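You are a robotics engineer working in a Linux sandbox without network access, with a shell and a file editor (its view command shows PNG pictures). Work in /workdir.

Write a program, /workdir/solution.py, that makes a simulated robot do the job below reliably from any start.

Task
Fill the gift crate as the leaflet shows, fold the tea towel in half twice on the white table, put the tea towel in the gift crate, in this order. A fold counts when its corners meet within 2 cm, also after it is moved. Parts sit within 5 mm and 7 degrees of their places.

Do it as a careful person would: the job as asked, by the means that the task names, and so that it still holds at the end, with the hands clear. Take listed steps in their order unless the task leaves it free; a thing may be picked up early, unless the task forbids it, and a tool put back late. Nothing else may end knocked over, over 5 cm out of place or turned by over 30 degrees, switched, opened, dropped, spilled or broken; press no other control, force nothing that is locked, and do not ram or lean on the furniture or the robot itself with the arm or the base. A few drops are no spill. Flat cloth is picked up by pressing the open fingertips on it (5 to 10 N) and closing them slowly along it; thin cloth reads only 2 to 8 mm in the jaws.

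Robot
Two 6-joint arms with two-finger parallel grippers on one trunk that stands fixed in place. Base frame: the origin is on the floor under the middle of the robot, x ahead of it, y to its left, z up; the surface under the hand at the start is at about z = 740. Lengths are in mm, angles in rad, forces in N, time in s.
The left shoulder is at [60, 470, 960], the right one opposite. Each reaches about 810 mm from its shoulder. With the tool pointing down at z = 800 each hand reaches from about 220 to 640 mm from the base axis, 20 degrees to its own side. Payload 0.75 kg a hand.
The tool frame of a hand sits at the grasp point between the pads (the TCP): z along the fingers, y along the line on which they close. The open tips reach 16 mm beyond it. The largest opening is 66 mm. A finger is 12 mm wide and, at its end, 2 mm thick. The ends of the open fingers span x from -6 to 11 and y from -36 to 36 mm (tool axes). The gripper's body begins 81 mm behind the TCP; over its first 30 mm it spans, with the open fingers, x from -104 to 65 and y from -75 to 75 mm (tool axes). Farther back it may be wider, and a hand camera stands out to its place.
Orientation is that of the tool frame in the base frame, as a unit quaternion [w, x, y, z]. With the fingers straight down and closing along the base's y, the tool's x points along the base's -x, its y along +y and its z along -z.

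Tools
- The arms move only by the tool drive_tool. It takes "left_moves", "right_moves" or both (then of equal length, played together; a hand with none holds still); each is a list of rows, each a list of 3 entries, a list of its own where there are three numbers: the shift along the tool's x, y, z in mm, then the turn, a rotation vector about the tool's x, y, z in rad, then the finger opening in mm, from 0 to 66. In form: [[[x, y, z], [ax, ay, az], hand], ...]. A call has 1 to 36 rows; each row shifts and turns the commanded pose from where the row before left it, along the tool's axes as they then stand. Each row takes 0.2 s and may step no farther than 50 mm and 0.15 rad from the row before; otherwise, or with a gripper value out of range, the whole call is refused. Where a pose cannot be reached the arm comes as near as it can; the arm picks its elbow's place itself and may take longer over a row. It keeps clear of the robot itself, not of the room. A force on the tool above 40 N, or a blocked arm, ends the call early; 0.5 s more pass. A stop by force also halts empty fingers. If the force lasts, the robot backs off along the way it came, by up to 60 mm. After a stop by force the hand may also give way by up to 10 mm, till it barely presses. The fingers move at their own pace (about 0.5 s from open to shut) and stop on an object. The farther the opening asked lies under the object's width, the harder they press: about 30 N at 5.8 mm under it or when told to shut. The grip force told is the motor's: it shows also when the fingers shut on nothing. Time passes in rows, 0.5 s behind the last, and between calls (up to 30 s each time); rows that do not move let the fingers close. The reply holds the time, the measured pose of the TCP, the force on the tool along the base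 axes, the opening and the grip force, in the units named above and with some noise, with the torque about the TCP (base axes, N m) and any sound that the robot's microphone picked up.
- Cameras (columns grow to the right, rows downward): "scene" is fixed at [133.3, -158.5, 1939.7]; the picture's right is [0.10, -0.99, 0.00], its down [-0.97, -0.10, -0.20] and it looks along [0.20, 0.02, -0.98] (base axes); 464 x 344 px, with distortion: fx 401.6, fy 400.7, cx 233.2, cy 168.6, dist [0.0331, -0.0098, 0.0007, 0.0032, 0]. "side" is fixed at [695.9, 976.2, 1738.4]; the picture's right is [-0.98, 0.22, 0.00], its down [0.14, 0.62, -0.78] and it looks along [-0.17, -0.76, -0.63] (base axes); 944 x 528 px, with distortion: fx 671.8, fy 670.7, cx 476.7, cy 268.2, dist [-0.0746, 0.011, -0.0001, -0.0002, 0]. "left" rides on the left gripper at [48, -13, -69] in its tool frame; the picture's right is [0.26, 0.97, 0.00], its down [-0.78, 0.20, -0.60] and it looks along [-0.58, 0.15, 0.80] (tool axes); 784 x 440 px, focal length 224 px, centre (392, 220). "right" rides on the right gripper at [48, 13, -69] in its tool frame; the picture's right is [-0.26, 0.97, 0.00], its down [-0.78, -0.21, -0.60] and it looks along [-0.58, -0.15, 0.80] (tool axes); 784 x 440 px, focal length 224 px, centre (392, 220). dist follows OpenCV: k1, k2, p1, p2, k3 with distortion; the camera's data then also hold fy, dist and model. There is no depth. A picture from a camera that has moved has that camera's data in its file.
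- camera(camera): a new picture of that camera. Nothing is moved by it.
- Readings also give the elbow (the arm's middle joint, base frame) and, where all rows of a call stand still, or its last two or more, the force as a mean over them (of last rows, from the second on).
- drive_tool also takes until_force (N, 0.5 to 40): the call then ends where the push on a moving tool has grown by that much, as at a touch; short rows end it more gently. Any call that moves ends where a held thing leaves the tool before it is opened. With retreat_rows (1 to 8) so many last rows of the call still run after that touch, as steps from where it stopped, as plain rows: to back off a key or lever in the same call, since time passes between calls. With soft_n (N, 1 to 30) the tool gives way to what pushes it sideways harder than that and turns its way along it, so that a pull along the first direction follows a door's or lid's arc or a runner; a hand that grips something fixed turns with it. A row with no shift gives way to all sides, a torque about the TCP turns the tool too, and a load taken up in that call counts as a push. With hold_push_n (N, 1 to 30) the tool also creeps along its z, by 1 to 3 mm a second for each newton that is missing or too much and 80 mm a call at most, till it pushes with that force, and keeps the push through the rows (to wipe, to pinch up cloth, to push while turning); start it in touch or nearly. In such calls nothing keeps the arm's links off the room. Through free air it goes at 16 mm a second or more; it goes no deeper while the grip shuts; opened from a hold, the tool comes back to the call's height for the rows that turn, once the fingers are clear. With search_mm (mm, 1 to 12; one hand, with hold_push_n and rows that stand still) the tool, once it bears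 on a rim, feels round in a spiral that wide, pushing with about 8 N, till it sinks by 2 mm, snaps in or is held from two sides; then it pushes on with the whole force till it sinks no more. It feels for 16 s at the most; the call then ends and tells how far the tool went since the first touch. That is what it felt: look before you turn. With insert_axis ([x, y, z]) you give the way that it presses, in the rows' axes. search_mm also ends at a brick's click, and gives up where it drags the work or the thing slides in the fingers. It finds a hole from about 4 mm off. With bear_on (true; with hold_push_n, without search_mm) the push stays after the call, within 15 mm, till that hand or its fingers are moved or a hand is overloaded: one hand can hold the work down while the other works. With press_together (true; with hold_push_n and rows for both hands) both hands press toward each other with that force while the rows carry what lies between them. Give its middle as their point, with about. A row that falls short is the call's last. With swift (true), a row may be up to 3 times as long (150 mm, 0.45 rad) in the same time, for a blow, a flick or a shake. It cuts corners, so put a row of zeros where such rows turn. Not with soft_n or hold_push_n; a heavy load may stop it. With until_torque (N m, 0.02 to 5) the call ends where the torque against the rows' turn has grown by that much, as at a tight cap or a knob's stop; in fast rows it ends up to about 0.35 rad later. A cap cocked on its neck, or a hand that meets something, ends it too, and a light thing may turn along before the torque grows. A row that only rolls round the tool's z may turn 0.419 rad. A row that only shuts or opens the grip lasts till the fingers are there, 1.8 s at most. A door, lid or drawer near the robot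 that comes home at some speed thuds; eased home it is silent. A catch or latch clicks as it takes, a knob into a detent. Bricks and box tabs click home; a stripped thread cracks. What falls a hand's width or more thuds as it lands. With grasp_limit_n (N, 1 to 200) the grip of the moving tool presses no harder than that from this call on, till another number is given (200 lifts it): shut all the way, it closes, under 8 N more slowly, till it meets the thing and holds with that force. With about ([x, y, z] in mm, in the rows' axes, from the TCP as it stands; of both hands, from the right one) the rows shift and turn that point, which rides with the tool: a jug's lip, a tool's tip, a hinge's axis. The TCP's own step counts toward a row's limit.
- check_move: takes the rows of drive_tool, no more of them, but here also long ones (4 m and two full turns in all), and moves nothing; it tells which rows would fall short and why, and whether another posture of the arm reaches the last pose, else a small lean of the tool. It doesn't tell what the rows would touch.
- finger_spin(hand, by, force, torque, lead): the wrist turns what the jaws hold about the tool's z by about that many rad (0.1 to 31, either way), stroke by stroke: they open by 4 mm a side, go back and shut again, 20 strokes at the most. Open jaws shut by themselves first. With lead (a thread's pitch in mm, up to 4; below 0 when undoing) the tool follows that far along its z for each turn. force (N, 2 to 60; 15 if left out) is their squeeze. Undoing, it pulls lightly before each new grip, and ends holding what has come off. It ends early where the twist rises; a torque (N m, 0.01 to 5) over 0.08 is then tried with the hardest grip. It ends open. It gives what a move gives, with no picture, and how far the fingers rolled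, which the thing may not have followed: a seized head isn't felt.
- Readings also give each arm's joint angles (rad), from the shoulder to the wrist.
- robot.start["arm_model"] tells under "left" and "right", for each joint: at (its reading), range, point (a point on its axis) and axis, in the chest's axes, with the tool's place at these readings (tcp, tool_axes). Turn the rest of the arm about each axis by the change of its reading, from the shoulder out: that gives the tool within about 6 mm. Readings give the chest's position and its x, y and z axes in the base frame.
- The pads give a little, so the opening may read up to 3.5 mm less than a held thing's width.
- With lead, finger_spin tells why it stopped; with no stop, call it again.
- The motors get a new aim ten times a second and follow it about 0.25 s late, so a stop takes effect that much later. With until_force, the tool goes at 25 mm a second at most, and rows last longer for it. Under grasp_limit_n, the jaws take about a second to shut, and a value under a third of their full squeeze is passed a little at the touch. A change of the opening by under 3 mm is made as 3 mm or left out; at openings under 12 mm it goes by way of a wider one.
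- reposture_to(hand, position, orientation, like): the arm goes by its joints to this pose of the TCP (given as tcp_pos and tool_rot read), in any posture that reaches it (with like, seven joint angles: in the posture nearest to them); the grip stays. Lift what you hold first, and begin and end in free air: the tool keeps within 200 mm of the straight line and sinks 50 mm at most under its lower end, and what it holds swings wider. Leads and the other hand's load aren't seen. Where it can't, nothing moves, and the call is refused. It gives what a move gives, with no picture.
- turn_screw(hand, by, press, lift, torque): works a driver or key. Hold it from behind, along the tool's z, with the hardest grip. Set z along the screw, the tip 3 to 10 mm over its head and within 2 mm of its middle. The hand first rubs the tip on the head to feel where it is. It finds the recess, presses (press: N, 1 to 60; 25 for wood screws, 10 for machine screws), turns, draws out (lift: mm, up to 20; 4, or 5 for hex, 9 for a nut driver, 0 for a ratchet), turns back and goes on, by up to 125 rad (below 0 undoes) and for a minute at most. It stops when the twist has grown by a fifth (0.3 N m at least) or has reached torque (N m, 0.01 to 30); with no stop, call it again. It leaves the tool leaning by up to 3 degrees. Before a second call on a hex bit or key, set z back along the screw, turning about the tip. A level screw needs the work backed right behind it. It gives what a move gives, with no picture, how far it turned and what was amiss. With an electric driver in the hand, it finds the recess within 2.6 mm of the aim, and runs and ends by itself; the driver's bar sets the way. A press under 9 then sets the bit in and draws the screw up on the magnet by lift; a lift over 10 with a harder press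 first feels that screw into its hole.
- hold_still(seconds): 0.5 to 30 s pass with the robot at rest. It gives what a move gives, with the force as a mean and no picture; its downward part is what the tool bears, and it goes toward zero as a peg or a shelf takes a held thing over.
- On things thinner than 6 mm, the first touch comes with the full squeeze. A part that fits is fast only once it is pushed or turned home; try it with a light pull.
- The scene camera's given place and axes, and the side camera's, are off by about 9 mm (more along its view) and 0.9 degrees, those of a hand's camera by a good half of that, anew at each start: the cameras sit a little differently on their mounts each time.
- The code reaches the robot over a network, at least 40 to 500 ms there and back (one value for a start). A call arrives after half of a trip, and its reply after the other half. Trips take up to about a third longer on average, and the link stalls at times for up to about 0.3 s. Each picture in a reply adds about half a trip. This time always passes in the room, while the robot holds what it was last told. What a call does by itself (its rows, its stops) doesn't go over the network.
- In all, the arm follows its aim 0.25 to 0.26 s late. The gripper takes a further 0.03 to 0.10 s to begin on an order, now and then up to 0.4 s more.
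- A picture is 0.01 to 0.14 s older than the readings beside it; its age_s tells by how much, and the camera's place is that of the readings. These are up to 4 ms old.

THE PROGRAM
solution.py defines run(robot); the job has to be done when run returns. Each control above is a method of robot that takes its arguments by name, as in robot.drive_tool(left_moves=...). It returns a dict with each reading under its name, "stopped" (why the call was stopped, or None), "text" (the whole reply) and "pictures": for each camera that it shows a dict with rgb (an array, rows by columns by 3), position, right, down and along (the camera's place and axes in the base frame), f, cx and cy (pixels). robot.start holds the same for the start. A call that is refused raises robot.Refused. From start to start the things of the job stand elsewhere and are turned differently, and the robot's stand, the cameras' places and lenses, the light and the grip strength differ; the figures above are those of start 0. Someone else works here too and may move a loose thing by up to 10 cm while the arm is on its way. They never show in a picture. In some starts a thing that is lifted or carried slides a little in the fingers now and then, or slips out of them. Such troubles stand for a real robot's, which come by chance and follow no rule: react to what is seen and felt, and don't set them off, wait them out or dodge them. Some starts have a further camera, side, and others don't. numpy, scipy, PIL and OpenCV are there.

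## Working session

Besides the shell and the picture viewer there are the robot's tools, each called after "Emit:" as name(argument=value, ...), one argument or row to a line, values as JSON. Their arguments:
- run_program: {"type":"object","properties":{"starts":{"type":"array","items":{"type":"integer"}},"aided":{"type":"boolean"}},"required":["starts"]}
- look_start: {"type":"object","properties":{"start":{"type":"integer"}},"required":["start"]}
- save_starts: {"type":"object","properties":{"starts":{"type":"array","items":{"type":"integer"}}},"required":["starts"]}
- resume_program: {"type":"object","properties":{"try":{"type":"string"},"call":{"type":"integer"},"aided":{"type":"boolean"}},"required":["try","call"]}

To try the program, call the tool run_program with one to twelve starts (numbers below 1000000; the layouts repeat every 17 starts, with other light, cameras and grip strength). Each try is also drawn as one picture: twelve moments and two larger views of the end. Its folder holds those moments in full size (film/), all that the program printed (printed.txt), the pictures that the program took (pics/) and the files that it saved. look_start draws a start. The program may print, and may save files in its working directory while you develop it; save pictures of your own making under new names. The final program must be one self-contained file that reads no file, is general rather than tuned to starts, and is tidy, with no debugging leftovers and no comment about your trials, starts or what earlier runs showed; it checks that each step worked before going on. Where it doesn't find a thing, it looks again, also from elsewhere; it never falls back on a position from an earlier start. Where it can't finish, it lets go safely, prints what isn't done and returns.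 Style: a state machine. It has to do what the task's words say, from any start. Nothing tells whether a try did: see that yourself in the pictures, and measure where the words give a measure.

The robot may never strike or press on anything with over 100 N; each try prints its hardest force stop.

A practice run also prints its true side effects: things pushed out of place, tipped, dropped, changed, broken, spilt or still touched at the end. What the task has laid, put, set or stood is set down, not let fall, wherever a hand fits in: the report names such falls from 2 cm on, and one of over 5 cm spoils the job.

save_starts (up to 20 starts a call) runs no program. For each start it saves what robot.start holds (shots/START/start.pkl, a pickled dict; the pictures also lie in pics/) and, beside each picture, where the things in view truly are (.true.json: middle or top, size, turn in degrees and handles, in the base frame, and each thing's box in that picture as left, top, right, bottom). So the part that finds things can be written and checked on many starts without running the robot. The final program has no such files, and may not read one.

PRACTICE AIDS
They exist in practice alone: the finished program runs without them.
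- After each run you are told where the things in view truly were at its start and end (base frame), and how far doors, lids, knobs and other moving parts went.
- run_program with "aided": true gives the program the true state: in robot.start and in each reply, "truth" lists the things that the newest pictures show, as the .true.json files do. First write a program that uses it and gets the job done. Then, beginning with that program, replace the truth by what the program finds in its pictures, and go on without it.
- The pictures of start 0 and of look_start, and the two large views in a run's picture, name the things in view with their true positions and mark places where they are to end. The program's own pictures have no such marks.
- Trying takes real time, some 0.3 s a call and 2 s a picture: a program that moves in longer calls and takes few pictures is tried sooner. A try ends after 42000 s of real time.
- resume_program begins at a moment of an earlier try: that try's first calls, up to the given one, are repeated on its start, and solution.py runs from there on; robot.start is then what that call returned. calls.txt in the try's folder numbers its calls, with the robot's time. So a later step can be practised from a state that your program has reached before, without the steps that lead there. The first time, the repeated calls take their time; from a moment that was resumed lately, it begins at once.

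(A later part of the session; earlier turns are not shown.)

```bash
cd /workdir; cat src/i_towel.py
```

```text
# --------------------------------------------------------------------------
# The tea towel. It is lifted by its corners so that its own weight straightens it.
# --------------------------------------------------------------------------

TOWEL_WIDTH, TOWEL_LENGTH = 300.0, 420.0
DIAGONAL = math.hypot(TOWEL_WIDTH, TOWEL_LENGTH)
NIP = vec(8, 0, 16.5)  # where the fingertips hold cloth, in the tool frame
AJAR = 36.0  # the usual opening before a pinch
CLOTH = 1.1  # the least opening that cloth gives

Corner = collections.namedtuple("Corner", "tip inward blunt", defaults=[0.0])
# The fingers meet at `point`. One of them may stand there from the start, while the other begins
# in the direction `away` from it, and `drop` lower: on the bare table, to push several layers up.
Pinch = collections.namedtuple("Pinch", "point yaws opening away drop thickest", defaults=[vec(0, 0, 0), 0.0, OPEN])
# Pinches of the left and the right hand, given along the two edges of a corner.
FLAT_PINCHES = Pinch(vec(21, 45, 0), [0], AJAR, -EY), Pinch(vec(45, 21, 0), [math.pi / 2], AJAR, -EX)
# Pinches of two layers by the right hand, beside the loose corners and at the fold.
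PEEL_PINCH = Pinch(vec(42, 40, 0), [math.pi], 52, -EY, 1.6, 6.5)
SPINE_PINCH = Pinch(vec(40, 30, 0), [math.pi / 2], 52, -EX, 1.6, 6.5)
FOURFOLD_BITE = 48.0
SIDEWAYS = np.array([[-1.0, 0, 0], [0, 0, -1], [0, -1, 0]])  # a hand that points to the right, one finger above the other
CLAMP = vec(26, -24, 0)  # where such a hand takes a left corner by its faces
LEAD = [5.0]  # DEV


def tips(arm):
    return apply(arm.pose, NIP)


def tips_at(point, R):
    return pose(point - R @ NIP, R)


def opened(T, pinch, opening):
    """The pose of a hand at an opening, if its fingers meet at T."""
    away, point = np.sign(T[:3, 1] @ pinch.away) * T[:3, 1], apply(T, NIP)
    roll = rot(pinch.drop / max(opening, 18) * np.cross(UP, away))
    return tips_at(point + roll @ away * max(opening, 4) / 2, roll @ T[:3, :3])


def slanted(T, away):
    """The pose from which a corner that dangles from the fingers comes down on T pointing `away`."""
    return tips_at(apply(T, NIP) + 7 * away + 8 * UP, rot(0.5 * np.cross(away, UP)) @ T[:3, :3])


def push(arm, T, force, slide):
    """How far beyond T to send a soft arm, so that it presses straight down while it slides.

    It is softer the farther it reaches, and digs in when it slides outward.
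    """
    back = at_height(arm.shoulder - T[:3, 3], 0)
    depth = force * (norm(back) / 480) ** 2 * (1 + 0.5 * unit(back) @ slide / max(norm(slide), 1))
    return max(depth, 3) * (0.57 * unit(back) - UP)


def widened(pinch, extra):
    return pinch._replace(point=pinch.point + extra * (vec(1, 1, 0) - pinch.away), opening=pinch.opening + extra)


def at_corner(corner, pinch):
    yaw = heading(corner.inward) - math.pi / 4
    return pinch._replace(point=apply(level(corner.tip, yaw), pinch.point), yaws=np.add(pinch.yaws, yaw),
                          away=rot(yaw * UP) @ pinch.away)


def crossing(lines):
    """The point nearest to some lines, each given by two points, and how far the farthest passes from it."""
    across = [np.eye(3) - np.outer(unit(b - a), unit(b - a)) for a, b in lines]
    point = np.linalg.lstsq(sum(across), sum(M @ a for M, (a, _) in zip(across, lines)), rcond=None)[0]
    return point, max(norm(M @ (point - a)) for M, (a, _) in zip(across, lines))


def corner_of(points, outward):
    """The corner of a patch that lies farthest in a direction: the tightest right angle around it."""
    tip = points[(points @ outward).argmax()]
    close = points[np.linalg.norm(points - tip, axis=1) < 60] - tip
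    wedges = []
    for angle in heading(-close.mean(0)) + np.linspace(-0.5, 0.5, 41):
        normals = np.array([toward(angle - math.pi / 4), toward(angle + math.pi / 4)])
        apex = (close @ normals.T).max(0) @ normals
        wedges.append((norm(apex) + 5 * norm(toward(angle) + unit(close.mean(0))), apex, -toward(angle)))
    _, apex, inward = cheapest(wedges)
    return Corner(at_height(tip + apex * min(1, 6 / (norm(apex) + 1e-6)), TABLE), inward, norm(apex))


def squared(left, right):
    """The two corners of an edge, each pointing as that edge demands."""
    along = unit(left.tip - right.tip)
    across = np.cross(along, UP) * np.sign(left.inward[0] + right.inward[0])
    return [corner._replace(inward=unit(across - side * along)) for corner, side in ((left, 1), (right, -1))]


def edge(middle, width, facing=1):
    """The left and right corner of an edge that faces the robot, or with `facing` -1 away from it."""
    return [Corner(middle + side * width / 2 * EY, unit((facing, -side, 0))) for side in (1, -1)]


def lie_flat(corners):
    """Whether the corners of a short edge are sharp and as far apart as they should be."""
    return abs(norm(corners[0].tip - corners[1].tip) - TOWEL_WIDTH) < 22 and max(corner.blunt for corner in corners) < 19


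def glide(paths, goals, step):
    """Extend paths in step with each other: the fingertips go straight while the wrists turn evenly."""
    rows = math.ceil(max(norm(gap(path.end, goals[path.arm]) * (1, 1, 1, 150, 150, 150)) for path in paths) / step + 0.01)
    return [path.glide(goals[path.arm], NIP, rows) for path in paths]


class Hands:
    """The two hands as they deal with cloth."""

    def __init__(self, bench):
        self.bench = bench
        self.left, self.right = bench.arms
        self.yaws = {}  # for each hand that holds the towel, how it is turned

    def obstacles(self):
        return [(ROOM, pose(-20 * UP)), (STAND, pose())] + self.bench.things()

    def hold_poses(self, arm, point, yaw, before, steady=None):
        """(cost, pose) for the ways to hold the fingertips at a point, if need be with a `steady` lean."""
        way = heading(point - arm.shoulder)
        for lean, to, turn in itertools.product(np.arange(0, 1.45, 0.12), (way, way - 0.5, way + 0.5, yaw), (0, -0.4, 0.4)):
            T = tips_at(point, downward(yaw + turn, lean, to))
            tilt = abs(lean - 0.35) if steady is None else 8 * norm(T[:3, 2] - downward(yaw, steady)[:, 2])
            yield arm.strain(T) + tilt + 5 * abs(turn) + 2 * norm(gap(before, T)[3:]), T

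    def pinch_poses(self, arm, pinch):
        """(cost, pose) for the ways to have the fingertips meet on the table, best at one of the pinch's yaws."""
        layers = max(pinch.drop, 0)
        for yaw, turn, lean in itertools.product(pinch.yaws, np.arange(-3, 4) * 0.2, np.arange(-0.36, 1, 0.12)):
            T = tips_at(pinch.point + (2 + layers / 2 + max(3 * lean, -9 * lean)) * UP, downward(yaw + turn, lean))
            above = shifted(opened(T, pinch, pinch.opening), 50 * UP)
            yield arm.strain(T) + arm.strain(above) / 3 + abs(lean - 0.4) + (layers + 3 * (lean < 0.1)) * abs(lean - 0.12) + 8 * turn ** 2, T

    def wedged(self, frame, point, opening=0.0, roll=0.0):
        """The pose of a hand that points into a frame from the left, as flat as it can, with its lower fingertip at a point."""
        for pitch in np.arange(0.3, 1, 0.015):
            R = frame[:3, :3] @ rot(pitch * EX) @ SIDEWAYS @ rot(-roll * UP)
            T = pose(apply(frame, point) - R @ (TIP - np.sign(R[2, 1]) * opening / 2 * EY), R)
            if apply(T, PALM)[:, 2].min() > TABLE + 9 and clearance(hand(opening), T, self.bench.things(), 16) > 15:
                dbg('  wedged', np.round(point), round(pitch, 2), self.left.strain(T))  # DEV
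                return T
        raise Trouble("the hand cannot get there")

    def choose(self, offers, before=None, opening=AJAR):
        """One pose from each arm's offers: the cheapest that keep clear of the room and of the other hand.

        The hands also keep clear of each other on their way from the poses `before`.
        """
        shape = hand(opening)
        obstacles = self.obstacles() + [(shape, shifted(arm.pose, -sink * UP))
                                        for arm in self.bench.arms if arm not in offers for sink in (0, 30, 60)]
        ranked = [sorted((option for option in offer if option[0] < math.inf), key=lambda option: option[0])
                  for offer in offers.values()]
        clear = [itertools.islice((option for option in options if clearance(shape, option[1], obstacles, 13) > 12), 40)
                 for options in ranked]

        def apart(poses, share=0.0):
            first, *others = [nudged(T, share * gap(T, earlier)) for T, earlier in zip(poses, before or poses)]
            return clearance(shape, first, [(shape, T) for T in others])
        for choice in sorted(itertools.product(*clear), key=lambda choice: sum(cost for cost, _ in choice)):
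            poses = [T for _, T in choice]
            if apart(poses) > 24 and min(apart(poses, 0.35), apart(poses, 0.65)) > 12:
                return dict(zip(offers, poses))
        raise Trouble("the hands cannot get there")

    def play(self, *paths):
        """Cloth that shifts in the fingers may stop a call, so go on for as long as they still feel it."""
        for _ in range(8):
            stopped = self.bench.run(*paths)
            if any(arm.width < CLOTH for arm in self.yaws):
                raise Trouble("it has left the fingers")
            if not stopped:
                return
            if "left the tool" not in stopped:
                break
        raise Trouble(stopped)

    def draw(self, *stops, step=28.0, rest=0, steady=None):
        """Take the hands that hold the towel through stops, each a point for every such hand, the left first."""
        paths = [Path(arm) for arm in self.bench.arms if arm in self.yaws]
        for points in stops:
            begins = [apply(path.end, NIP) for path in paths]
            turns = [wrap(self.yaws[path.arm] + path.arm.outward * 0.7) - wrap(tool_yaw(path.end) + path.arm.outward * 0.7)
                     for path in paths]
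            legs = math.ceil(max(*map(norm, np.subtract(points, begins) / 150), *map(abs, turns)) + 0.01)
            for left in np.linspace(1, 0, legs + 1)[1:]:
                offers = {path.arm: self.hold_poses(path.arm, point + left * (begin - point),
                                                    self.yaws[path.arm] - left * turn, path.end, steady)
                          for path, point, begin, turn in zip(paths, points, begins, turns)}
                glide(paths, self.choose(offers, [path.end for path in paths]), step)
        self.play(*(path.wait(rest) for path in paths))
        dbg('  drew', [path.arm.width for path in paths], *[tips(path.arm).round() for path in paths], '|', *own())  # DEV

    def aim(self, pinches):
        """For each arm, the pose at which its fingers meet in a pinch."""
        goals = self.choose({arm: self.pinch_poses(arm, pinch) for arm, pinch in pinches.items()})
        dbg('  aim', *[(arm.side, apply(T, NIP).round(), round(tool_yaw(T) / DEG), round(math.acos(-T[2, 2]) / DEG)) for arm, T in goals.items()])  # DEV
        return goals

    def hover(self, poses, height=20.0, step=16.0):
        self.play(*glide([Path(arm) for arm in poses], {arm: shifted(T, height * UP) for arm, T in poses.items()}, step))

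    def pressing(self, steps, force, approaches=None):
        """Come close to the cloth. Gives paths that press the fingertips on it and go through (pose, opening) steps."""
        self.hover({arm: stops[0][0] for arm, stops in steps.items()} | (approaches or {}))
        self.bench.settle(*steps, tries=1)
        paths = []
        for arm, stops in steps.items():
            poses = [T for T, _ in stops]
            pushes = [push(arm, T, force, slide) for T, slide in zip(poses, np.gradient([apply(T, NIP) for T in poses], axis=0))]
            paths.append(Path(arm).line(poses[0], 5).by(pushes[0], 5))
            for i, (T, opening) in enumerate(stops[1:], 1):
                paths[-1].open(opening).add(shifted(T, pushes[i] - i / len(stops) * UP))
        return paths

    def pinch(self, pinches, force=9.0, lift=30 * UP):
        """Pinch the cloth up. The hands that catch it are noted in `yaws`."""
        goals = self.aim(pinches)
        steps = {}
        for arm, pinch in pinches.items():
            lead = -LEAD[0] * (pinch.drop > 0) * pinch.away  # the bare table holds the outer finger back
            steps[arm] = [(shifted(opened(goals[arm], pinch, opening), lead * (1 - opening / pinch.opening)), opening)
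                          for opening in (*np.arange(pinch.opening, 13, -4), 0)]
        for arm, ((T, opening), *_) in reversed(steps.items()):
            self.bench.go(arm, shifted(T, 55 * UP), opening)
        paths = self.pressing(steps, force)
        with contextlib.suppress(Trouble):  # thick cloth may push back too hard
            self.play(*paths)
        dbg('  pressed', *[(arm.width, arm.grasp, (tips(arm) - apply(T, NIP)).round(), round(arm.force[2])) for arm, T in goals.items()], *own())  # DEV
        # Fingers that the table has held back shut fully only on a new order.
        self.play(*(Path(arm).open(0).line(T, 10).open(4).wait(1).open(0).wait(1) for arm, T in goals.items()))
        for roll in (0.3, -0.3, 0.45):  # a crease that stands across the jaws props them open until it is tipped over
            propped = {arm: T for arm, T in goals.items() if arm.width > pinches[arm].thickest}
            if propped: [self.bench.look(arm) for arm in propped]; dbg('  propped', roll, [arm.width for arm in goals])  # DEV
            self.play(*(Path(arm).open(arm.width + 10).wait(1).line(tips_at(apply(T, NIP) + UP, T[:3, :3] @ rot(roll * EX)), 20)
                        .open(0).wait(1).line(T, 20) for arm, T in propped.items()))
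        self.play(*(Path(arm).by(lift, 10) for arm in goals))
        self.yaws.update({arm: tool_yaw(T) for arm, T in goals.items() if arm.width > CLOTH})
        [self.bench.look(arm) for arm in goals]; dbg('  lifted', [arm.width for arm in goals], *own())  # DEV

    def unpinch(self, pinches, dangling=False):
        """Set the cloth down and open the fingers: the inner one holds it, the outer one brushes the pinch flat."""
        goals = {arm: shifted(T, UP) for arm, T in self.aim(pinches).items()}
        approaches = {arm: slanted(T, pinches[arm].away) for arm, T in goals.items() if dangling}
        paths = self.pressing({arm: [(opened(goals[arm], pinch._replace(drop=-1), opening), opening)
                                     for opening in (0, *np.arange(14, pinch.opening + 4, 5))]
                               for arm, pinch in pinches.items()}, 3.0,
                              {arm: T for arm, T in approaches.items() if arm.strain(shifted(T, 20 * UP)) < math.inf})
        self.yaws = {}
        self.play(*paths)
        [self.bench.look(arm) for arm in goals]; dbg('  opened', *[g6(gap(arm.goal, arm.pose)) for arm in goals], *own(), gaps())  # DEV
        self.play(*(Path(arm).by(24 * UP, 8).by(-50 * arm.goal[:3, 2], 25) for arm in goals))
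        [self.bench.look(arm) for arm in goals]  # DEV

    def release(self, *arms):
< truncated lines 260-583 >
...se, or `short` of them."""
        shift = short * unit(corners[0].inward + corners[1].inward)
        return {arm: at_corner(corner._replace(tip=corner.tip + shift), self.pinches[arm])
                for arm, corner in zip(self.bench.arms, corners)}

    def take_end(self):
        corners = squared(*map(self.find_corner, self.bench.arms, self.corners))
        self.take_corners(corners, FLAT_PINCHES)
        if not lie_flat(corners):
            self.pinches = {}
        self.draw(self.abreast(90, 0, 250), self.abreast(80, 0, TOWEL_LENGTH), step=32)
        return State.SPREAD

    def follow_corners(self):
        """Look with both hands at the corners that lie under them. Gives how far the left one has moved."""
        before = self.corners
        seen = [self.corner_in(self.bench.look(arm), corner, 22) for arm, corner in zip(self.bench.arms, before)]
        self.corners = squared(*(close if clear else rough for (close, clear), rough in zip(seen, before)))
        return self.corners[0].tip - before[0].tip

    def check_fold(self, size):
        bench = self.bench
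        bench.park()
        sides = sorted(cv2.minAreaRect(self.patch(bench.look())[:, :2].astype(np.float32))[1])
        dbg('FOLDED', np.round(sides), *own(), stack()); portrait(self, size[0] < 200)  # DEV
        if abs(np.subtract(sides, size) - 5).max() > 28:
            raise Trouble("the fold is not even")

    def over(self, short, height):
        """Where the hands are on their way to the corners that lie."""
        return [pinch.point + height * UP for pinch in self.meeting(self.corners, short).values()]

    def first_fold(self):
        behind = (tips(self.left) - self.over(0, 0)[0])[0]
        self.draw(self.over(min(behind, 165), 125), self.over(60, 55), step=18)
        self.hover(self.aim(self.meeting(self.corners, 18)), 32)
        self.follow_corners()
        # The cloth gathers between the hands. Some of that is of use on the right, where the second fold evens it out.
        left, right = self.corners
        pinches = self.meeting([left._replace(tip=left.tip + 9 * unit(left.tip - right.tip)), right], -2)
        self.unpinch(pinches, dangling=True)
        dbg('F1 unpinched', stack())  # DEV
        self.pat({arm: [pinch.point + along * pinch.away for along in (5, 15, 25, 35)] for arm, pinch in pinches.items()})
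        self.check_fold((TOWEL_LENGTH / 2, TOWEL_WIDTH))
        return State.TURN_TOWEL

    def placed(self, depth):
        """The pose of the towel's middle, with x pointing from its corners to the last fold."""
        left, right = self.corners
        ahead = unit(left.inward + right.inward)
        return level((left.tip + right.tip + depth * ahead) / 2, heading(ahead))

    def find_edge(self, middle, width, facing):
        return squared(*(self.find_corner(arm, corner, 70) for arm, corner in zip(self.bench.arms, edge(middle, width, facing))))

    def turn_towel(self):
        """Give the folded towel a quarter turn on the table, so that its loose corners lie on the left."""
        pivot, middle = self.site + 130 * EX, vec(max(self.site[0] - 5, 278) + TOWEL_WIDTH / 2, *self.site[1:])
        places = [self.placed(TOWEL_LENGTH / 2), level(pivot, -0.4), level(pivot, -1.1)]
        for _ in range(3):
            self.shove([*places, level(middle, -1.63)], [vec(-70, 90, 4), vec(70, -90, 4)])
            self.corners = self.find_edge(middle - TOWEL_WIDTH / 2 * EX, TOWEL_LENGTH / 2, 1)
            places = [self.placed(TOWEL_WIDTH) @ level((0, 0, 0), -math.pi / 2)]
            if min(corner.tip[0] for corner in self.corners) > 255 and abs(heading(places[0][:3, 1])) < 0.25:
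                break
        self.peels = 0
        return State.PEEL_CORNERS

    def corner_frame(self, facing):
        """A level frame at the left corner, with x pointing along the towel and away from the robot."""
        left, right = self.corners
        return level(left.tip, heading(facing * (left.inward + right.inward)))

    def peel_corners(self):
        """Lift both layers of the near edge, bring the left hand before the gap, and see that the table is bare there."""
        bench, left, right, frame = self.bench, self.left, self.right, self.corner_frame(1)
        ahead, out = frame[:3, 0], frame[:3, 1]
        if self.peels > 3:
            raise Trouble("the fingers do not catch both layers")
        pinch = at_corner(self.corners[0], widened(PEEL_PINCH, 2 * self.peels))
        self.peels += 1
        bench.move(bench.aside(left))
        note(self, frame, 'FLAT', cams=[None])  # DEV
        self.pinch({right: pinch}, lift=15 * ahead + 30 * UP)
        if self.yaws:
            self.play(Path(right).line(tips_at(pinch.point + 30 * ahead + 55 * UP, downward(self.yaws[right], 0.5)), 12))
            beside = self.wedged(frame, (44, 20, 6), OPEN, -0.5)
            bench.go(left, shifted(beside, 30 * UP + 40 * out), OPEN)
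            self.play(Path(left).line(shifted(beside, 4 * UP), 16).by(-10 * out, 5))
            bench.settle(left, tries=1)
            covered = bench.on_towel(bench.look(left), apply(frame, floor_plan((4, -30), (22, -10), 2.0, 2))).mean()
            note(self, frame, 'LIFTED', covered, cams=[None])  # DEV
            if covered < 0.4:
                return State.CLAMP_CORNERS
            self.drop_edge(frame)
        return self.peel_again(frame)

    def drop_edge(self, frame):
        """Let the right hand lay the edge that it has peeled up back in its place."""
        arm, ahead = self.right, frame[:3, 0]
        low = shifted(arm.goal, -25 * ahead - 31 * UP)
        self.play(Path(arm).line(shifted(low, 5 * ahead + 16 * UP), 8).line(low, 8))
        self.yaws = {}
        self.play(Path(arm).open(18).wait(2).by(-20 * low[:3, 2] - 6 * frame[:3, 1], 7).by(-70 * low[:3, 2], 25))

    def withdraw_left(self, frame):
        """Draw the left hand's fingers out sideways, from between the layers or from under them."""
        arm, out = self.left, frame[:3, 1]
        self.yaws.pop(arm, None)
        self.play(Path(arm).open(max(arm.opening, 14)).line(shifted(arm.goal, 2 * UP), rows=2).by(36 * out, 6).by(40 * out + 50 * UP, 20))

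    def peel_again(self, frame):
        if tips(self.left)[2] < TABLE + 80:
            self.withdraw_left(frame)
            self.bench.move(self.bench.aside(self.left))
        self.corners = squared(*(self.find_corner(self.right, corner, 70) for corner in self.corners))
        return State.PEEL_CORNERS

    def measure_clamp(self, frame):
        """Where the left fingertips are, seen from the corners that stick out of them; None if there are none."""
        view, grid = self.bench.peek(self.right, frame[:3, 3] + 20 * UP, 200, lean=0.5), floor_plan((-70, 0), (10, 70), 1.0, 0)
        jaws = self.left.pose @ pose(TIP, SIDEWAYS.T)
        points = grid[self.bench.on_towel(view, apply(jaws, grid))]
        if len(points) < 60: dbg('  clamp none', len(points))  # DEV
        if len(points) < 60:
            return None
        dbg('  clamp', len(points), -np.percentile(points[:, 0], 1), -np.percentile(points[:, 1], 99), 'old', -corner_of(points, unit((-1, 1, 0))).tip[:2], 'true', *[tuple((-c).round()) for c in apply(inv(jaws), own() + (3, -2, 0)) if norm(c) < 100])  # DEV
        return -vec(np.percentile(points[:, 0], 1), np.percentile(points[:, 1], 99), 0)

    def clamp_corners(self):
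        """Take the two loose corners by their faces, so that they cannot shift, and then pinch the fold."""
        left, right, frame = self.left, self.right, self.corner_frame(1)
        self.play(Path(left).line(self.wedged(frame, (44, CLAMP[1], 7), OPEN, -0.5), 10))
        self.drop_edge(frame)
        note(self, frame, 'DROPPED', cams=[left])  # DEV
        path = Path(left).line(self.wedged(frame, CLAMP + 10 * UP, OPEN), 7)
        for opening in (52, 40, 30, 21, 13, 0):
            path.open(opening).add(self.wedged(frame, CLAMP + 12 * UP, opening))
        self.play(path.wait(1))
        note(self, frame, 'CLAMPED', cams=[left])  # DEV
        self.clamp = self.measure_clamp(frame) if left.width > CLOTH else None
        if self.clamp is None:
            return self.peel_again(frame)
        self.yaws[left] = 0.0
        self.take_corners([None, self.find_corner(right, self.corners[1], 60)], [None, SPINE_PINCH])
        self.span = (tips(left) - tips(right)) @ frame[:3, 1]
        note(self, frame, 'SPINE', self.span, cams=[None])  # DEV
        return State.SECOND_FOLD

    def far_corners(self):
        view = self.bench.look()
        middle = vec(np.percentile(self.patch(view)[:, 0], 99), (tips(self.left) + tips(self.right))[1] / 2, TABLE)
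        return squared(*(self.corner_in(view, corner, 50)[0] for corner in edge(middle, TOWEL_LENGTH / 2, -1)))

    def turn_over(self, facing, bite, *stops, step=12.0):
        """Carry the held edge through stops: how far short of the corners, how high, and how far the left hand has rolled."""
        left, right, frame = self.left, self.right, self.corner_frame(facing)
        paths, y = [Path(left), Path(right)], self.clamp[1] - (facing < 0) * 2
        for short, height, roll in stops:
            T = self.wedged(frame, ((self.clamp[0] + short) * facing, y, height), 0, roll)
            point = apply(frame, ((bite + short) * facing, y - self.span, height))
            offers = {left: [(left.strain(T), T)], right: self.hold_poses(right, point, self.yaws[right], paths[1].end, 0.3)}
            glide(paths, self.choose(offers, [path.end for path in paths], 4), step)
        self.play(*paths)
        return frame

    def second_fold(self):
        """Draw the towel nearer, which shows how much of it the right hand has taken in, and fold it away from the robot."""
        bench, right = self.bench, self.right
        frame = self.turn_over(1, SPINE_PINCH.point[0], (-15, 45, 0.25), (max(-42, 248 - self.corners[0].tip[0]), 112, 0.9))
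        note(self, frame, 'RAISED', cams=[self.left])  # DEV
        self.corners = self.far_corners()
        dbg('F2 dist', [round(norm((c.tip - tips(a))[:2])) for a, c in zip(self.bench.arms, self.corners)])  # DEV
        bite = np.clip(252 - norm((self.corners[1].tip - tips(right))[:2]), 22, 55)
        frame = self.turn_over(-1, bite, (115, 108, 1.7), (52, 62, 2.5), (16, 28, 3.0))
        self.follow_corners()
        note(self, frame, 'HOVER', cams=[None])  # DEV
        for _ in range(2):  # the lower half may slide ahead as the upper one comes down
            frame = self.turn_over(-1, bite, (0, 12, math.pi), step=7)
            bench.settle(*bench.arms, tries=1)
            slid = self.follow_corners()
            note(self, frame, 'SET', slid, cams=[None])  # DEV
            if norm(slid) < 4:
                break
        # The right hand pushes the roll in its fingers over, and pats it flat while the left one still holds the corners.
        ahead, spine = frame[:3, 0], self.corners[1]
        del self.yaws[right]
        self.play(Path(right).by(-4 * UP).open(30).by(10 * ahead, 7).by(18 * ahead + 14 * UP, 9).by(55 * UP, 20))
        self.pat({right: [spine.tip + along * ahead + 25 * spine.inward for along in range(-60, -10, 12)]})
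        self.withdraw_left(frame)
        note(self, frame, 'LEFT OFF', cams=[self.left])  # DEV
        self.check_fold((TOWEL_WIDTH / 2, TOWEL_LENGTH / 2))
        return State.TAKE_FOLDED

    def entry(self):
        """The way into the crate, and the towel's length along it if it is to fit."""
        crate = self.bench.crate
        turn = max(QUARTERS, key=lambda turn: -(crate @ turn)[1, 0])
        return (crate @ turn)[:3, 0], (TOWEL_LENGTH if abs(turn[0, 0]) > 0.5 else TOWEL_WIDTH) / 2

    def take_folded(self):
        """Take all four layers at the middle of the folded edge that is to go first."""
        bench, arm = self.bench, self.right
        bench.follow_crate()
        place, (_, length) = self.placed(TOWEL_WIDTH / 2), self.entry()
        self.leading, skew = (place[:3, 1], 0.3) if length > TOWEL_WIDTH / 2 else (place[:3, 0], 0)
        brink = place[:3, 3] + length / 2 * self.leading
        points = bench.towel_points(bench.peek(arm, brink, 200, lean=0.2), near(pose(brink), 60), 1.0, TABLE + 5) - brink
        beyond = points[abs(points @ np.cross(UP, self.leading)) < 25] @ self.leading
        if len(beyond) < 300 or beyond.max() > 45:
            raise Trouble("it is not where it was")
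        brink += np.percentile(beyond, 99) * self.leading
        dbg('  brink', brink.round(), np.percentile(beyond, 99))  # DEV
        away = rot(skew * UP) @ self.leading
        self.pinch({arm: Pinch(brink - FOURFOLD_BITE * self.leading, [heading(away) + math.pi / 2], 64, away, 3.0)})
        if not self.yaws:
            raise Trouble("the fingers do not catch it")
        return State.STOW

    def stow(self):
        """Tow the towel over the table and the crate's rim, so that its layers stay on each other."""
        bench, arm = self.bench, self.right
        way, length = self.entry()
        over_jars = way @ bench.crate[:3, 1] < -0.5
        middle = apply(bench.crate, (14 * over_jars, (Crate.SLOT - 3 - Crate.INNER) / 2, 0))
        height, bar = (Crate.RIM + 23 * over_jars + length / 6) * UP, 0.65 * (length - FOURFOLD_BITE)
        skew, lean = self.yaws[arm] - heading(self.leading), math.acos(-arm.goal[2, 2])

        # The towel follows the hand like a trailer, whose axle is to come in line before the crate.
        ends = [at_height(tips(arm), TABLE) - bar * self.leading, middle - 180 * way]
        axle = CubicHermiteSpline([0, 1], ends, norm(ends[1] - ends[0]) * np.array([self.leading, way]))
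        for share in (0.15, 0.4, 0.7, 1):
            ahead = unit(axle(share, 1))
            self.yaws[arm] = heading(ahead) + skew
            self.draw([axle(share) + bar * ahead + min(1, 0.6 + share) * height], step=14, steady=lean)
            bench.look(arm); dbg('TOW', stack())  # DEV
        end = middle + (length / 2 - FOURFOLD_BITE + 6) * way
        self.draw([end - 14 * way + height], step=12, steady=lean)
        bench.look(arm); dbg('IN', *apply(inv(bench.crate), own()).round(), stack())  # DEV
        self.unpinch({arm: Pinch(end + (Crate.FLOOR + 4) * UP, [self.yaws[arm]], 40, way)})
        dbg('STOWED', *apply(inv(bench.crate), own()).round(), stack()); portrait(self, True, True)  # DEV
        return State.INSPECT

    def rescue_towel(self):
        """Put down what the hands still hold, and begin anew."""
        self.yaws = {arm: yaw for arm, yaw in self.yaws.items() if arm.width > CLOTH}
        for arm in self.bench.arms:
            if arm not in self.yaws:
                self.release(arm)
                self.bench.move(self.bench.aside(arm))
        if self.yaws:
            apart = 140 if len(self.yaws) > 1 else 1
            self.draw(*(self.abreast(x, -30, z, apart)[:len(self.yaws)] for x, z in ((170, 400), (150, 250), (40, 45))))
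            self.release(*self.yaws)
        return State.LIFT_TOWEL
```

```bash
cd /workdir; sed -n 258,430p src/i_towel.py
```

```text
    def release(self, *arms):
        self.yaws = {arm: yaw for arm, yaw in self.yaws.items() if arm not in arms}
        away = {arm: unit(UP - 2 * arm.goal[:3, 2]) for arm in arms}
        self.play(*(Path(arm).open(AJAR).wait(1).by(24 * away[arm], 8).by(45 * away[arm], 25) for arm in arms))

    def pat(self, walks):
        """Chase the slack out of the cloth: each hand presses its shut fingertips on some points in turn."""
        paths = []
        for arm, points in walks.items():
            poses = [tips_at(point + 4 * UP, arm.goal[:3, :3]) for point in points]
            paths.append(Path(arm).open(0).wait(2).line(pose(at_height(poses[0][:3, 3], arm.goal[2, 3]), arm.goal[:3, :3]), rows=4))
            paths[-1].line(shifted(poses[0], 10 * UP), rows=4)
            for T in poses:
                paths[-1].add(shifted(T, 10 * UP)).add(shifted(T, push(arm, T, 4, 0 * UP))).wait(1).add(shifted(T, 12 * UP))
        self.play(*(path.by(45 * UP, 15) for path in paths))
        [self.bench.look(arm) for arm in walks]; dbg('  patted', *[arm.width for arm in walks], *own(), stack())  # DEV

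    def shove(self, places, spots):
        """Slide the flat towel through some places, with each hand's fingertips pressed on a spot of it."""
        track = places[:1]
        for place in places[1:]:
            begin, way = track[-1], gap(track[-1], place)
            rows = math.ceil(norm(way * (1, 1, 1, 0, 0, 130)) / 11)
            track += [nudged(begin, way * (i + 1) / rows) for i in range(rows)]

        def touching(arm, place, spot, yaw):
            point = apply(place, spot)
            reach = at_height(point - arm.shoulder, 0)
            lean = (0.12 + 0.75 * ramp(norm(reach), 470, 730)) * unit(reach) - 0.3 * ramp(point[0], 310, 240) * EX
            return tips_at(point, downward(heading(place[:3, 0]) + yaw, norm(lean), heading(lean)))

        def tours(arm, spot):
            for yaw in np.arange(16) * math.pi / 8:
                poses = [touching(arm, place, spot, yaw) for place in track]
                strain = max(map(arm.strain, poses))
                if strain < math.inf and all(clearance(hand(0), T, self.obstacles()) > 14 for T in poses):
                    yield strain, poses
        for (_, left), (_, right) in sorted(itertools.product(*map(tours, self.bench.arms, spots)),
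                                            key=lambda pair: pair[0][0] + pair[1][0]):
            if all(clearance(hand(0), A, [(hand(0), B)]) > 24 for A, B in zip(left, right)):
                break
        else:
            raise Trouble("the hands cannot get there")
        steps = {self.left: [(T, 0) for T in left], self.right: [(T, 0) for T in right]}
        dbg('  shove', *[max(arm.strain(T) for T, _ in steps[arm]) for arm in steps], min(clearance(hand(0), A, [(hand(0), B)], 60) for (A, _), (B, _) in zip(*steps.values())))  # DEV
        for arm, stops in steps.items():
            self.bench.go(arm, shifted(stops[0][0], 55 * UP), 0)
        self.play(*(path.line(steps[path.arm][-1][0], 10).by(50 * UP, 12) for path in self.pressing(steps, 4.0)))
        dbg('SHOVED', *own(), stack())  # DEV

    def stretch(self, most):
        """Move the hands apart until the cloth holds them back, or are `most` apart. Gives the length between them."""
        def apart(poses):
            return apply(poses[0], NIP) - apply(poses[1], NIP)
        lags = []
        while True:
            told = apart([arm.goal for arm in self.bench.arms])
            span = norm(apart([arm.pose for arm in self.bench.arms]))
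            lags.append(norm(told) - span)
            if norm(told) > most - 5 or lags[-1] > min(lags) + 10:
                dbg('  stretch', span, np.round(lags), self.left.force, self.right.force, *own())  # DEV
                return span
            more = min(22, most - norm(told)) / 2
            self.play(*(Path(arm).by(arm.outward * more * unit(told)) for arm in self.bench.arms))

    def facing(self, arm, point, distance, aside, lean):
        """A pose with the fingertips some way before a point in the air, about `aside` from the arm's own way."""
        offers = []
        for turn, more in itertools.product((0, -0.2, 0.2, -0.4, 0.4), (0, -0.15, 0.15, -0.3, 0.3)):
            way = heading(point - arm.shoulder) - arm.outward * aside + turn
            T = tips_at(point - distance * toward(way), downward(way, lean + more))
            offers.append((arm.strain(T) + 5 * abs(turn) + 5 * abs(more), T))
        return self.choose({arm: offers})[arm]

    def lowest_in(self, arm, guess):
        """The eye of a hand's camera, and the point beside a guess in whose line the towel's lowest corner hangs, or None."""
        view = self.bench.look(arm)
        rows, columns = np.nonzero(self.bench.towel_pixels(view))
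        points = view.on_plane(np.c_[columns, rows], guess, at_height(guess - view.eye, 0))
        points = points[np.linalg.norm((points - guess)[:, :2], axis=1) < 150]
        if len(points) < 100:
            return None
        return view.eye, points[np.linalg.norm(points - points[points[:, 2].argmin()], axis=1) < 32].mean(0)

    def catch(self, holder, taker):
        """Take the lowest corner of the hanging towel, found from three sides. Tells whether that worked; None if it is too high."""
        bench, sights = self.bench, []
        point = at_height(tips(holder), TABLE + 170)
        for distance, rise, aside, lean in ((170, -20, 0, 0.8), (120, -50, -0.55, 0.8), (120, -50, 0.55, 0.8), (60, -8, 0.55, 1.2)):
            bench.go(taker, self.facing(taker, point + rise * UP, distance, aside, lean), OPEN)
            sights.append(self.lowest_in(taker, point))
            if sights[-1] is None:
                return None if len(sights) == 1 else False
            point, miss = crossing(sights[-3:]) if len(sights) > 1 else (sights[0][1], 0)
            if norm((point - tips(holder))[:2]) > 150 or point[2] < TABLE + 60:
                return False
            if len(sights) == 1 and point[2] > TABLE + 260:
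                return None
        dbg('  lowest', point.round(), miss, 'true', (min(own(), key=lambda c: c[2]) - point).round())  # DEV
        T = backed(tips_at(point, taker.goal[:3, :3]), -12)
        if miss > 15 or taker.strain(T) == math.inf:
            return False
        self.play(Path(taker).line(T, 15))
        bench.settle(taker, within=3, tries=1)
        self.play(Path(taker).open(0).wait(1))
        bench.look(taker); dbg('  caught', taker.width, *own())  # DEV
        if taker.width < CLOTH:
            self.play(Path(taker).open(OPEN).line(backed(T, 80), 30))
            return False
        self.yaws[taker] = tool_yaw(T)
        return True


class Folder(Hands):
    def __init__(self, bench):
        super().__init__(bench)
        self.site = None  # the middle of the line on which the corners are to lie, along the table's near edge
        self.swaps = self.flips = self.hangs = 0  # how often it has changed hands, changed ends and been hung up again
        self.peels = 0  # how often the corners of the folded towel have been lifted
        self.span = None  # the length of cloth between the hands
        self.corners = None  # the two near corners of the towel where it lies, the left first
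        self.pinches = {}  # for each hand that has pinched a flat corner, how
        self.clamp = None  # where the left fingertips are, seen from the corners that they hold by their faces
        self.leading = None  # the way from the folded towel's middle to the edge that is held

    def abreast(self, x, y, height, apart=None):
        return [self.site + (x, y + side * (apart or self.span) / 2, height) for side in (1, -1)]

    def farthest(self, x, y):
        """How far, up to x, both hands can go beyond the site."""
        x = min(x, 580 - self.site[0])
        while max(norm((point - arm.shoulder)[:2]) for arm, point in zip(self.bench.arms, self.abreast(x, y, 0))) > 700:
            x -= 10
        return x

    def patch(self, view):
        points = self.bench.towel_points(view)
        if len(points) < 300:
            raise Trouble("the towel is not to be seen")
        return points

    def corner_in(self, view, expected, reach=110.0):
        """The corner that a view shows near an expected one, and whether all around its tip is in sight."""
        points = self.bench.towel_points(view, near(pose(expected.tip), reach + 12), 1.0)
        if len(points) < 300:
            return expected, False
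        found = corner_of(points, -expected.inward)
        around = found.tip + [6 * toward(angle) for angle in range(6)]
        clear = view.shows(around).all() and abs(found.tip - expected.tip).max() < reach
        blur = 1.3 * norm(found.tip - view.eye) / view.focal[0]
        found = found._replace(tip=found.tip + blur * found.inward)
        dbg('  corner', view.arm and view.arm.side, clear, found.tip[:2].round(), round(heading(found.inward) / DEG), round(found.blunt), 'true', (min(own(), key=lambda c: norm(c - found.tip)) - found.tip).round())  # DEV
        return found, clear

    def find_corner(self, arm, corner, reach=110.0):
        """Look closely for the corner that is expected to lie like this one."""
        seen = corner
        for distance in (200, 300, 220):
            view = self.bench.peek(arm, seen.tip, distance, lean=0.2)
            seen, clear = self.corner_in(view, Corner(seen.tip, corner.inward), reach)
            if clear:
                return seen
        raise Trouble("a corner is not to be seen")

    def choose_site(self):
        """Choose where to fold. Gives how far the crate has to go to the right for that."""
        bench = self.bench
        x, crate = bench.edges[0] + 40, apply(bench.crate, CRATE.points)[:, 1].max()
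        others = np.vstack([apply(bench.fixtures[model], model.points) for model in (HOLDER, BLOCK)])[:, :2]

        def cost(y):
            room = np.linalg.norm(others - (x + 130, y), axis=1).min()
```

```bash
cd /workdir; sed -n 430,586p src/i_towel.py; cat src/j_job.py
```

```text
            room = np.linalg.norm(others - (x + 130, y), axis=1).min()
            return abs(y) / 100 + 2 * ramp(room, 245, 195) ** 2 + 20 * ramp(room, 200, 100) + (crate > y - 215)
        y = min(range(-110, 90, 10), key=cost)
        self.site = vec(x, y, TABLE)
        dbg('site', self.site, np.linalg.norm(others - (x + 130, y), axis=1).min(), crate)  # DEV
        return crate - (y - 235) if crate > y - 215 else 0

    def lift_towel(self):
        """Take the heap by the part that sticks out most."""
        bench = self.bench
        bench.park()
        middle = self.patch(bench.look()).mean(0)
        arm = self.left if middle[1] > 0 else self.right
        self.swaps, self.flips, self.hangs, self.pinches = 0, 0, 0, {}
        for attempt in range(4):
            points = self.patch(bench.peek(arm, middle - 30 * EX, 330, lean=0.05))
            middle = points.mean(0)
            room = at_floor(bench.free_space(bench.things()), points)
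            end = points[np.argmax(np.linalg.norm(points - middle, axis=1) + 3 * np.minimum(room, 25)
                                   - 0.3 * np.linalg.norm(points - arm.shoulder, axis=1))]
            inward = unit(points[np.linalg.norm(points - end, axis=1) < 50].mean(0) - end)
            bench.heap = []
            self.pinch({arm: Pinch(at_height(end, TABLE) + (26 + 8 * attempt) * inward, range(6), 40 + 8 * attempt)}, 4 + 2 * attempt)
            if self.yaws:
                self.draw([at_height(middle, TABLE + 220)], step=35)
                return State.TAKE_DIAGONAL
        raise Trouble("the fingers do not catch it")

    def take_diagonal(self):
        """Let the towel hang from one hand and take its lowest corner with the other, until they hold a diagonal."""
        bench = self.bench
        (holder,) = self.yaws
        taker, x, y = bench.other(holder), 360 - self.site[0], 50 - self.site[1]
        height, self.swaps = DIAGONAL + 80, self.swaps + 1
        for yaw in (1, 2.3, -0.3, 1.7, 0.4, 1) * (self.swaps < 6):
            self.yaws[holder] = -holder.outward * yaw
            self.draw([self.site + (x, y, height)], step=35, rest=3)
            caught = self.catch(holder, taker)
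            if caught:
                break
            height = max(height - 130 * (caught is None), 330)
        else:
            raise Trouble("the fingers do not catch it")
        self.draw(self.abreast(x, y, 330, min(norm(tips(holder) - tips(taker)) - 25, DIAGONAL - 95)), step=35)
        self.span = self.stretch(DIAGONAL - 55) - 15
        if self.span > TOWEL_LENGTH - 30 and (taker is self.right or self.swaps > 1):
            return State.TAKE_EDGE
        return self.pass_to(taker, x, y, 280)

    def let_down(self, y, hanging):
        """Let the end of the towel down in front of the table."""
        gap_x = max(-110, 180 - self.site[0])
        for x, z, step, rest in ((0, 45, 32, 0), (gap_x, 40, 14, 4), (gap_x, -45, 20, 0)):
            left, right = self.abreast(x, y, hanging + z)
            left[0] = max(left[0], 180 + 90 * ramp(left[1], 300, 400))  # clear of its own shoulder
            self.draw([left, right], step=step, rest=rest)

    def lay(self, y, hanging):
        """Draw the towel over the table's edge, so that its end trails flat. Gives a view from above."""
        far = self.farthest(0.8 * hanging, y)
        height = hanging * (math.sqrt(0.02 + 1.35 * (1 - far / hanging)) - 0.14)
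        self.let_down(y, hanging)
        self.draw(self.abreast(20, y, height), self.abreast(far, y, height), step=22)
        for _ in range(3):
            view = self.bench.look()
            lack = self.site[0] - np.percentile(self.patch(view)[:, 0], 0.2)
            dbg('  laid', far, height, lack)  # DEV
            if lack < 20 or height > hanging - 70:
                break
            height += min(lack, 45)
            self.draw(self.abreast(far, y, height), step=15)
        return view

    def find_end(self, view):
        """Find the corners of the end that trails over the table. Tells whether they lie flat."""
        x = np.percentile(self.patch(view)[:, 0], 3)
        seen = [self.corner_in(view, corner) for corner in edge(vec(x, *self.site[1:]), TOWEL_WIDTH)]
        (left, left_clear), (right, right_clear) = seen
        if left_clear and not right_clear:
            right = Corner(left.tip + TOWEL_WIDTH * toward(heading(left.inward) - math.pi / 4), EX)
        elif right_clear and not left_clear:
            left = Corner(right.tip + TOWEL_WIDTH * toward(heading(right.inward) + math.pi / 4), EX)
        self.corners = squared(left, right)
        return lie_flat(self.corners)

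    def take_edge(self):
        """Held along its diagonal, the towel trails its other two corners over the table. Pinch the right one."""
        y = self.span / 2 - 130
        points = self.patch(self.lay(y, TOWEL_WIDTH * TOWEL_LENGTH / DIAGONAL))
        inward = unit((1, 0.4, 0))
        peak = Corner(points[(points @ inward).argmin()], inward)
        self.draw([vec(tips(self.left)[0], self.site[1] + 175, TABLE + 45), tips(self.right)])
        self.release(self.left)
        for extra in (0, 6, 12):
            peak = self.find_corner(self.left, Corner(peak.tip, inward), 60)
            yaws = heading(peak.inward) + vec(-135, -45, 45, 135) * DEG
            self.pinch({self.left: Pinch(peak.tip + (33 + extra) * peak.inward, yaws, 34 + extra)})
            if self.left in self.yaws:
                break
        else:
            raise Trouble("the fingers do not catch it")
        self.yaws = {self.left: max(-1.6, self.yaws[self.left] - 0.8), self.right: 0.9}
        self.draw([at_height(tips(arm), TABLE + 200) for arm in self.bench.arms], self.abreast(100, 0, TOWEL_LENGTH - 10, 205))
        self.span = self.stretch(TOWEL_WIDTH - 30) - 10
        return State.SPREAD if self.span > TOWEL_WIDTH - 85 else self.hang_again()

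    def hang_again(self):
        """The towel is twisted or held by a long edge: let it hang from the left hand's corner alone."""
        self.hangs += 1
        if self.hangs > 3:
            raise Trouble("it does not lie flat")
        self.draw(self.abreast(80, 0, TOWEL_LENGTH - 20), step=35)
        self.swaps, self.flips, self.pinches = 0, 0, {}
        return self.pass_to(self.left, 80, 0, 330)

    def pass_to(self, keeper, x, y, height):
        """Raise the hand that keeps the towel, and let the other one go."""
        other, slope = self.bench.other(keeper), self.span / 2.2 * unit((0, 1, keeper.outward))
        self.draw([self.site + (x, y, height) + side * slope for side in (1, -1)], step=35)
        self.release(other)
        self.bench.withdraw(other, vec(0, 120 * other.outward, 40), 40)
        return State.TAKE_DIAGONAL

    def spread(self):
        """Lay the towel's lower end down. Unless all four corners are fit for the fold, take it by that end next."""
        if self.find_end(self.lay(0, TOWEL_LENGTH - 45)) and self.pinches:
            return State.FIRST_FOLD
        left, right = (corner.tip for corner in self.corners)
        self.flips += 1
        if self.flips > 3 or abs(norm(left - right) - TOWEL_WIDTH + 30) > 70 or (left + right)[0] / 2 > self.site[0] + 120:
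            return self.hang_again()
        far = self.farthest(240, 0)
        self.draw(self.abreast(far, 0, 70), self.abreast(far - 35, 0, 22))
        self.release(*self.bench.arms)
        return State.TAKE_END

    def take_corners(self, corners, pinches):
        """Pinch the two corners of an edge, with a wider bite where that fails, and note how they are held."""
        for extra in (0, 3, 6):
            todo = {}
            for arm, corner, pinch in zip(self.bench.arms, corners, pinches):
                if arm not in self.yaws:
                    self.pinches[arm] = widened(pinch, extra)
                    todo[arm] = at_corner(self.find_corner(arm, corner, 60) if extra else corner, self.pinches[arm])
            self.pinch(todo)
            for arm in todo.keys() & self.yaws.keys():
                self.pinches[arm] = self.pinches[arm]._replace(yaws=self.pinches[arm].yaws + (self.yaws[arm] - todo[arm].yaws))
            if len(self.yaws) == 2:
                self.span = norm(tips(self.left) - tips(self.right))
                return
        raise Trouble("the fingers do not catch it")

    def meeting(self, corners, short=0.0):
        """The pinches that put the held corners on these, or `short` of them."""
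        shift = short * unit(corners[0].inward + corners[1].inward)
        return {arm: at_corner(corner._replace(tip=corner.tip + shift), self.pinches[arm])
                for arm, corner in zip(self.bench.arms, corners)}


# --------------------------------------------------------------------------
# The state machine
# --------------------------------------------------------------------------

class Job:
    def __init__(self, robot):
        self.bench = Bench(robot)
        self.packer, self.folder = Packer(self.bench), Folder(self.bench)
        self.state = State.SURVEY
        self.mishaps = collections.Counter()
        self.crate_place = None  # where the crate belongs while it stands aside
        self.stowed = False

    def steps(self):
        """For each state, its step and the state that follows a mishap in it."""
        packer, folder = self.packer, self.folder
        return {
            State.SURVEY: (packer.survey, State.SURVEY),
            State.NEXT_PART: (packer.next_part, State.RESCUE_PART),
            State.FIND_PART: (packer.find_part, State.RESCUE_PART),
            State.PICK: (packer.pick, State.RESCUE_PART),
            State.CARRY: (packer.carry, State.RESCUE_PART),
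            State.HAND_OVER: (packer.hand_over, State.RESCUE_PART),
            State.SET_ASIDE: (packer.set_aside, State.RESCUE_PART),
            State.PLACE: (packer.place, State.RESCUE_PART),
            State.CHECK_PART: (packer.check_part, State.RESCUE_PART),
            State.RESCUE_PART: (packer.rescue_part, State.RESCUE_PART),
            State.MAKE_ROOM: (self.make_room, State.MAKE_ROOM),
            State.LIFT_TOWEL: (folder.lift_towel, State.RESCUE_TOWEL),
            State.TAKE_DIAGONAL: (folder.take_diagonal, State.RESCUE_TOWEL),
            State.TAKE_EDGE: (folder.take_edge, State.RESCUE_TOWEL),
            State.SPREAD: (folder.spread, State.RESCUE_TOWEL),
            State.TAKE_END: (folder.take_end, State.RESCUE_TOWEL),
            State.FIRST_FOLD: (folder.first_fold, State.RESCUE_TOWEL),
            State.TURN_TOWEL: (folder.turn_towel, State.RESCUE_TOWEL),
            State.PEEL_CORNERS: (folder.peel_corners, State.RESCUE_TOWEL),
            State.CLAMP_CORNERS: (folder.clamp_corners, State.RESCUE_TOWEL),
            State.SECOND_FOLD: (folder.second_fold, State.RESCUE_TOWEL),
            State.TAKE_FOLDED: (folder.take_folded, State.RESCUE_TOWEL),
            State.STOW: (folder.stow, State.RESCUE_TOWEL),
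            State.RESCUE_TOWEL: (folder.rescue_towel, State.RESCUE_TOWEL),
            State.INSPECT: (self.inspect, State.RESCUE_TOWEL),
            State.RETURN_CRATE: (self.return_crate, State.RETURN_CRATE),
        }

    def make_room(self):
        """Slide the crate aside if the towel needs its place."""
        bench = self.bench
        bench.follow_crate()
        shift, place = self.folder.choose_site(), bench.crate[:3, 3]
        if shift:
            self.crate_place = place if self.crate_place is None else self.crate_place
            self.packer.slide_crate(place - shift * EY)
        return State.LIFT_TOWEL

    def return_crate(self):
        if self.crate_place is not None:
            self.packer.slide_crate(self.crate_place)
        self.crate_place = None
        self.bench.park()
        return State.DONE

    def inspect(self):
        """See that the towel lies within the crate."""
        bench = self.bench
        bench.park()
        points = apply(inv(bench.crate), bench.towel_points(bench.look(), z=TABLE + 20))
        dbg('inspect', len(points), points.min(0), points.max(0), [seat_err(p) for p in bench.parts])  # DEV
        self.stowed = True
        return State.RETURN_CRATE

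    def give_up(self, reason):
        """Set down what the hands hold, and tell what is left to do."""
        bench, packer = self.bench, self.packer
        for part in filter(None, map(bench.load, bench.arms)):
            with contextlib.suppress(Trouble):
                packer.put_away(part)
        with contextlib.suppress(Trouble):
            if self.folder.yaws:
                self.folder.rescue_towel()
        with contextlib.suppress(Trouble):
            self.return_crate()
        undone = [f"the {part.name} is not in its place" for part in bench.parts if not part.packed]
        undone += ["the towel is not folded and in the crate"] * (not self.stowed)
        undone += ["the crate is not back in its place"] * (self.crate_place is not None)
        print(f"Stopped, because {reason}. Not done: {'; '.join(undone)}.")

    def run(self):
        while self.state is not State.DONE:
            step, fallback = self.steps()[self.state]
            checkpoint(self)  # DEV
            try:
                self.state = step()
            except (Trouble, self.bench.robot.Refused) as trouble:
                dbg('TROUBLE', self.state.name, trouble); [self.bench.look(a) for a in (*self.bench.arms, None)]  # DEV
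                self.mishaps[fallback, self.packer.part] += 1
                self.mishaps[fallback, self.packer.part] += 2 * (fallback is State.RESCUE_TOWEL)  # DEV
                if self.mishaps[fallback, self.packer.part] > 7:
                    self.give_up(f"in step {self.state.name} {trouble}")
                    return
                self.state = fallback
        print("The crate is filled, and the folded towel lies in it.")


def run(robot):
    Job(robot).run()
```

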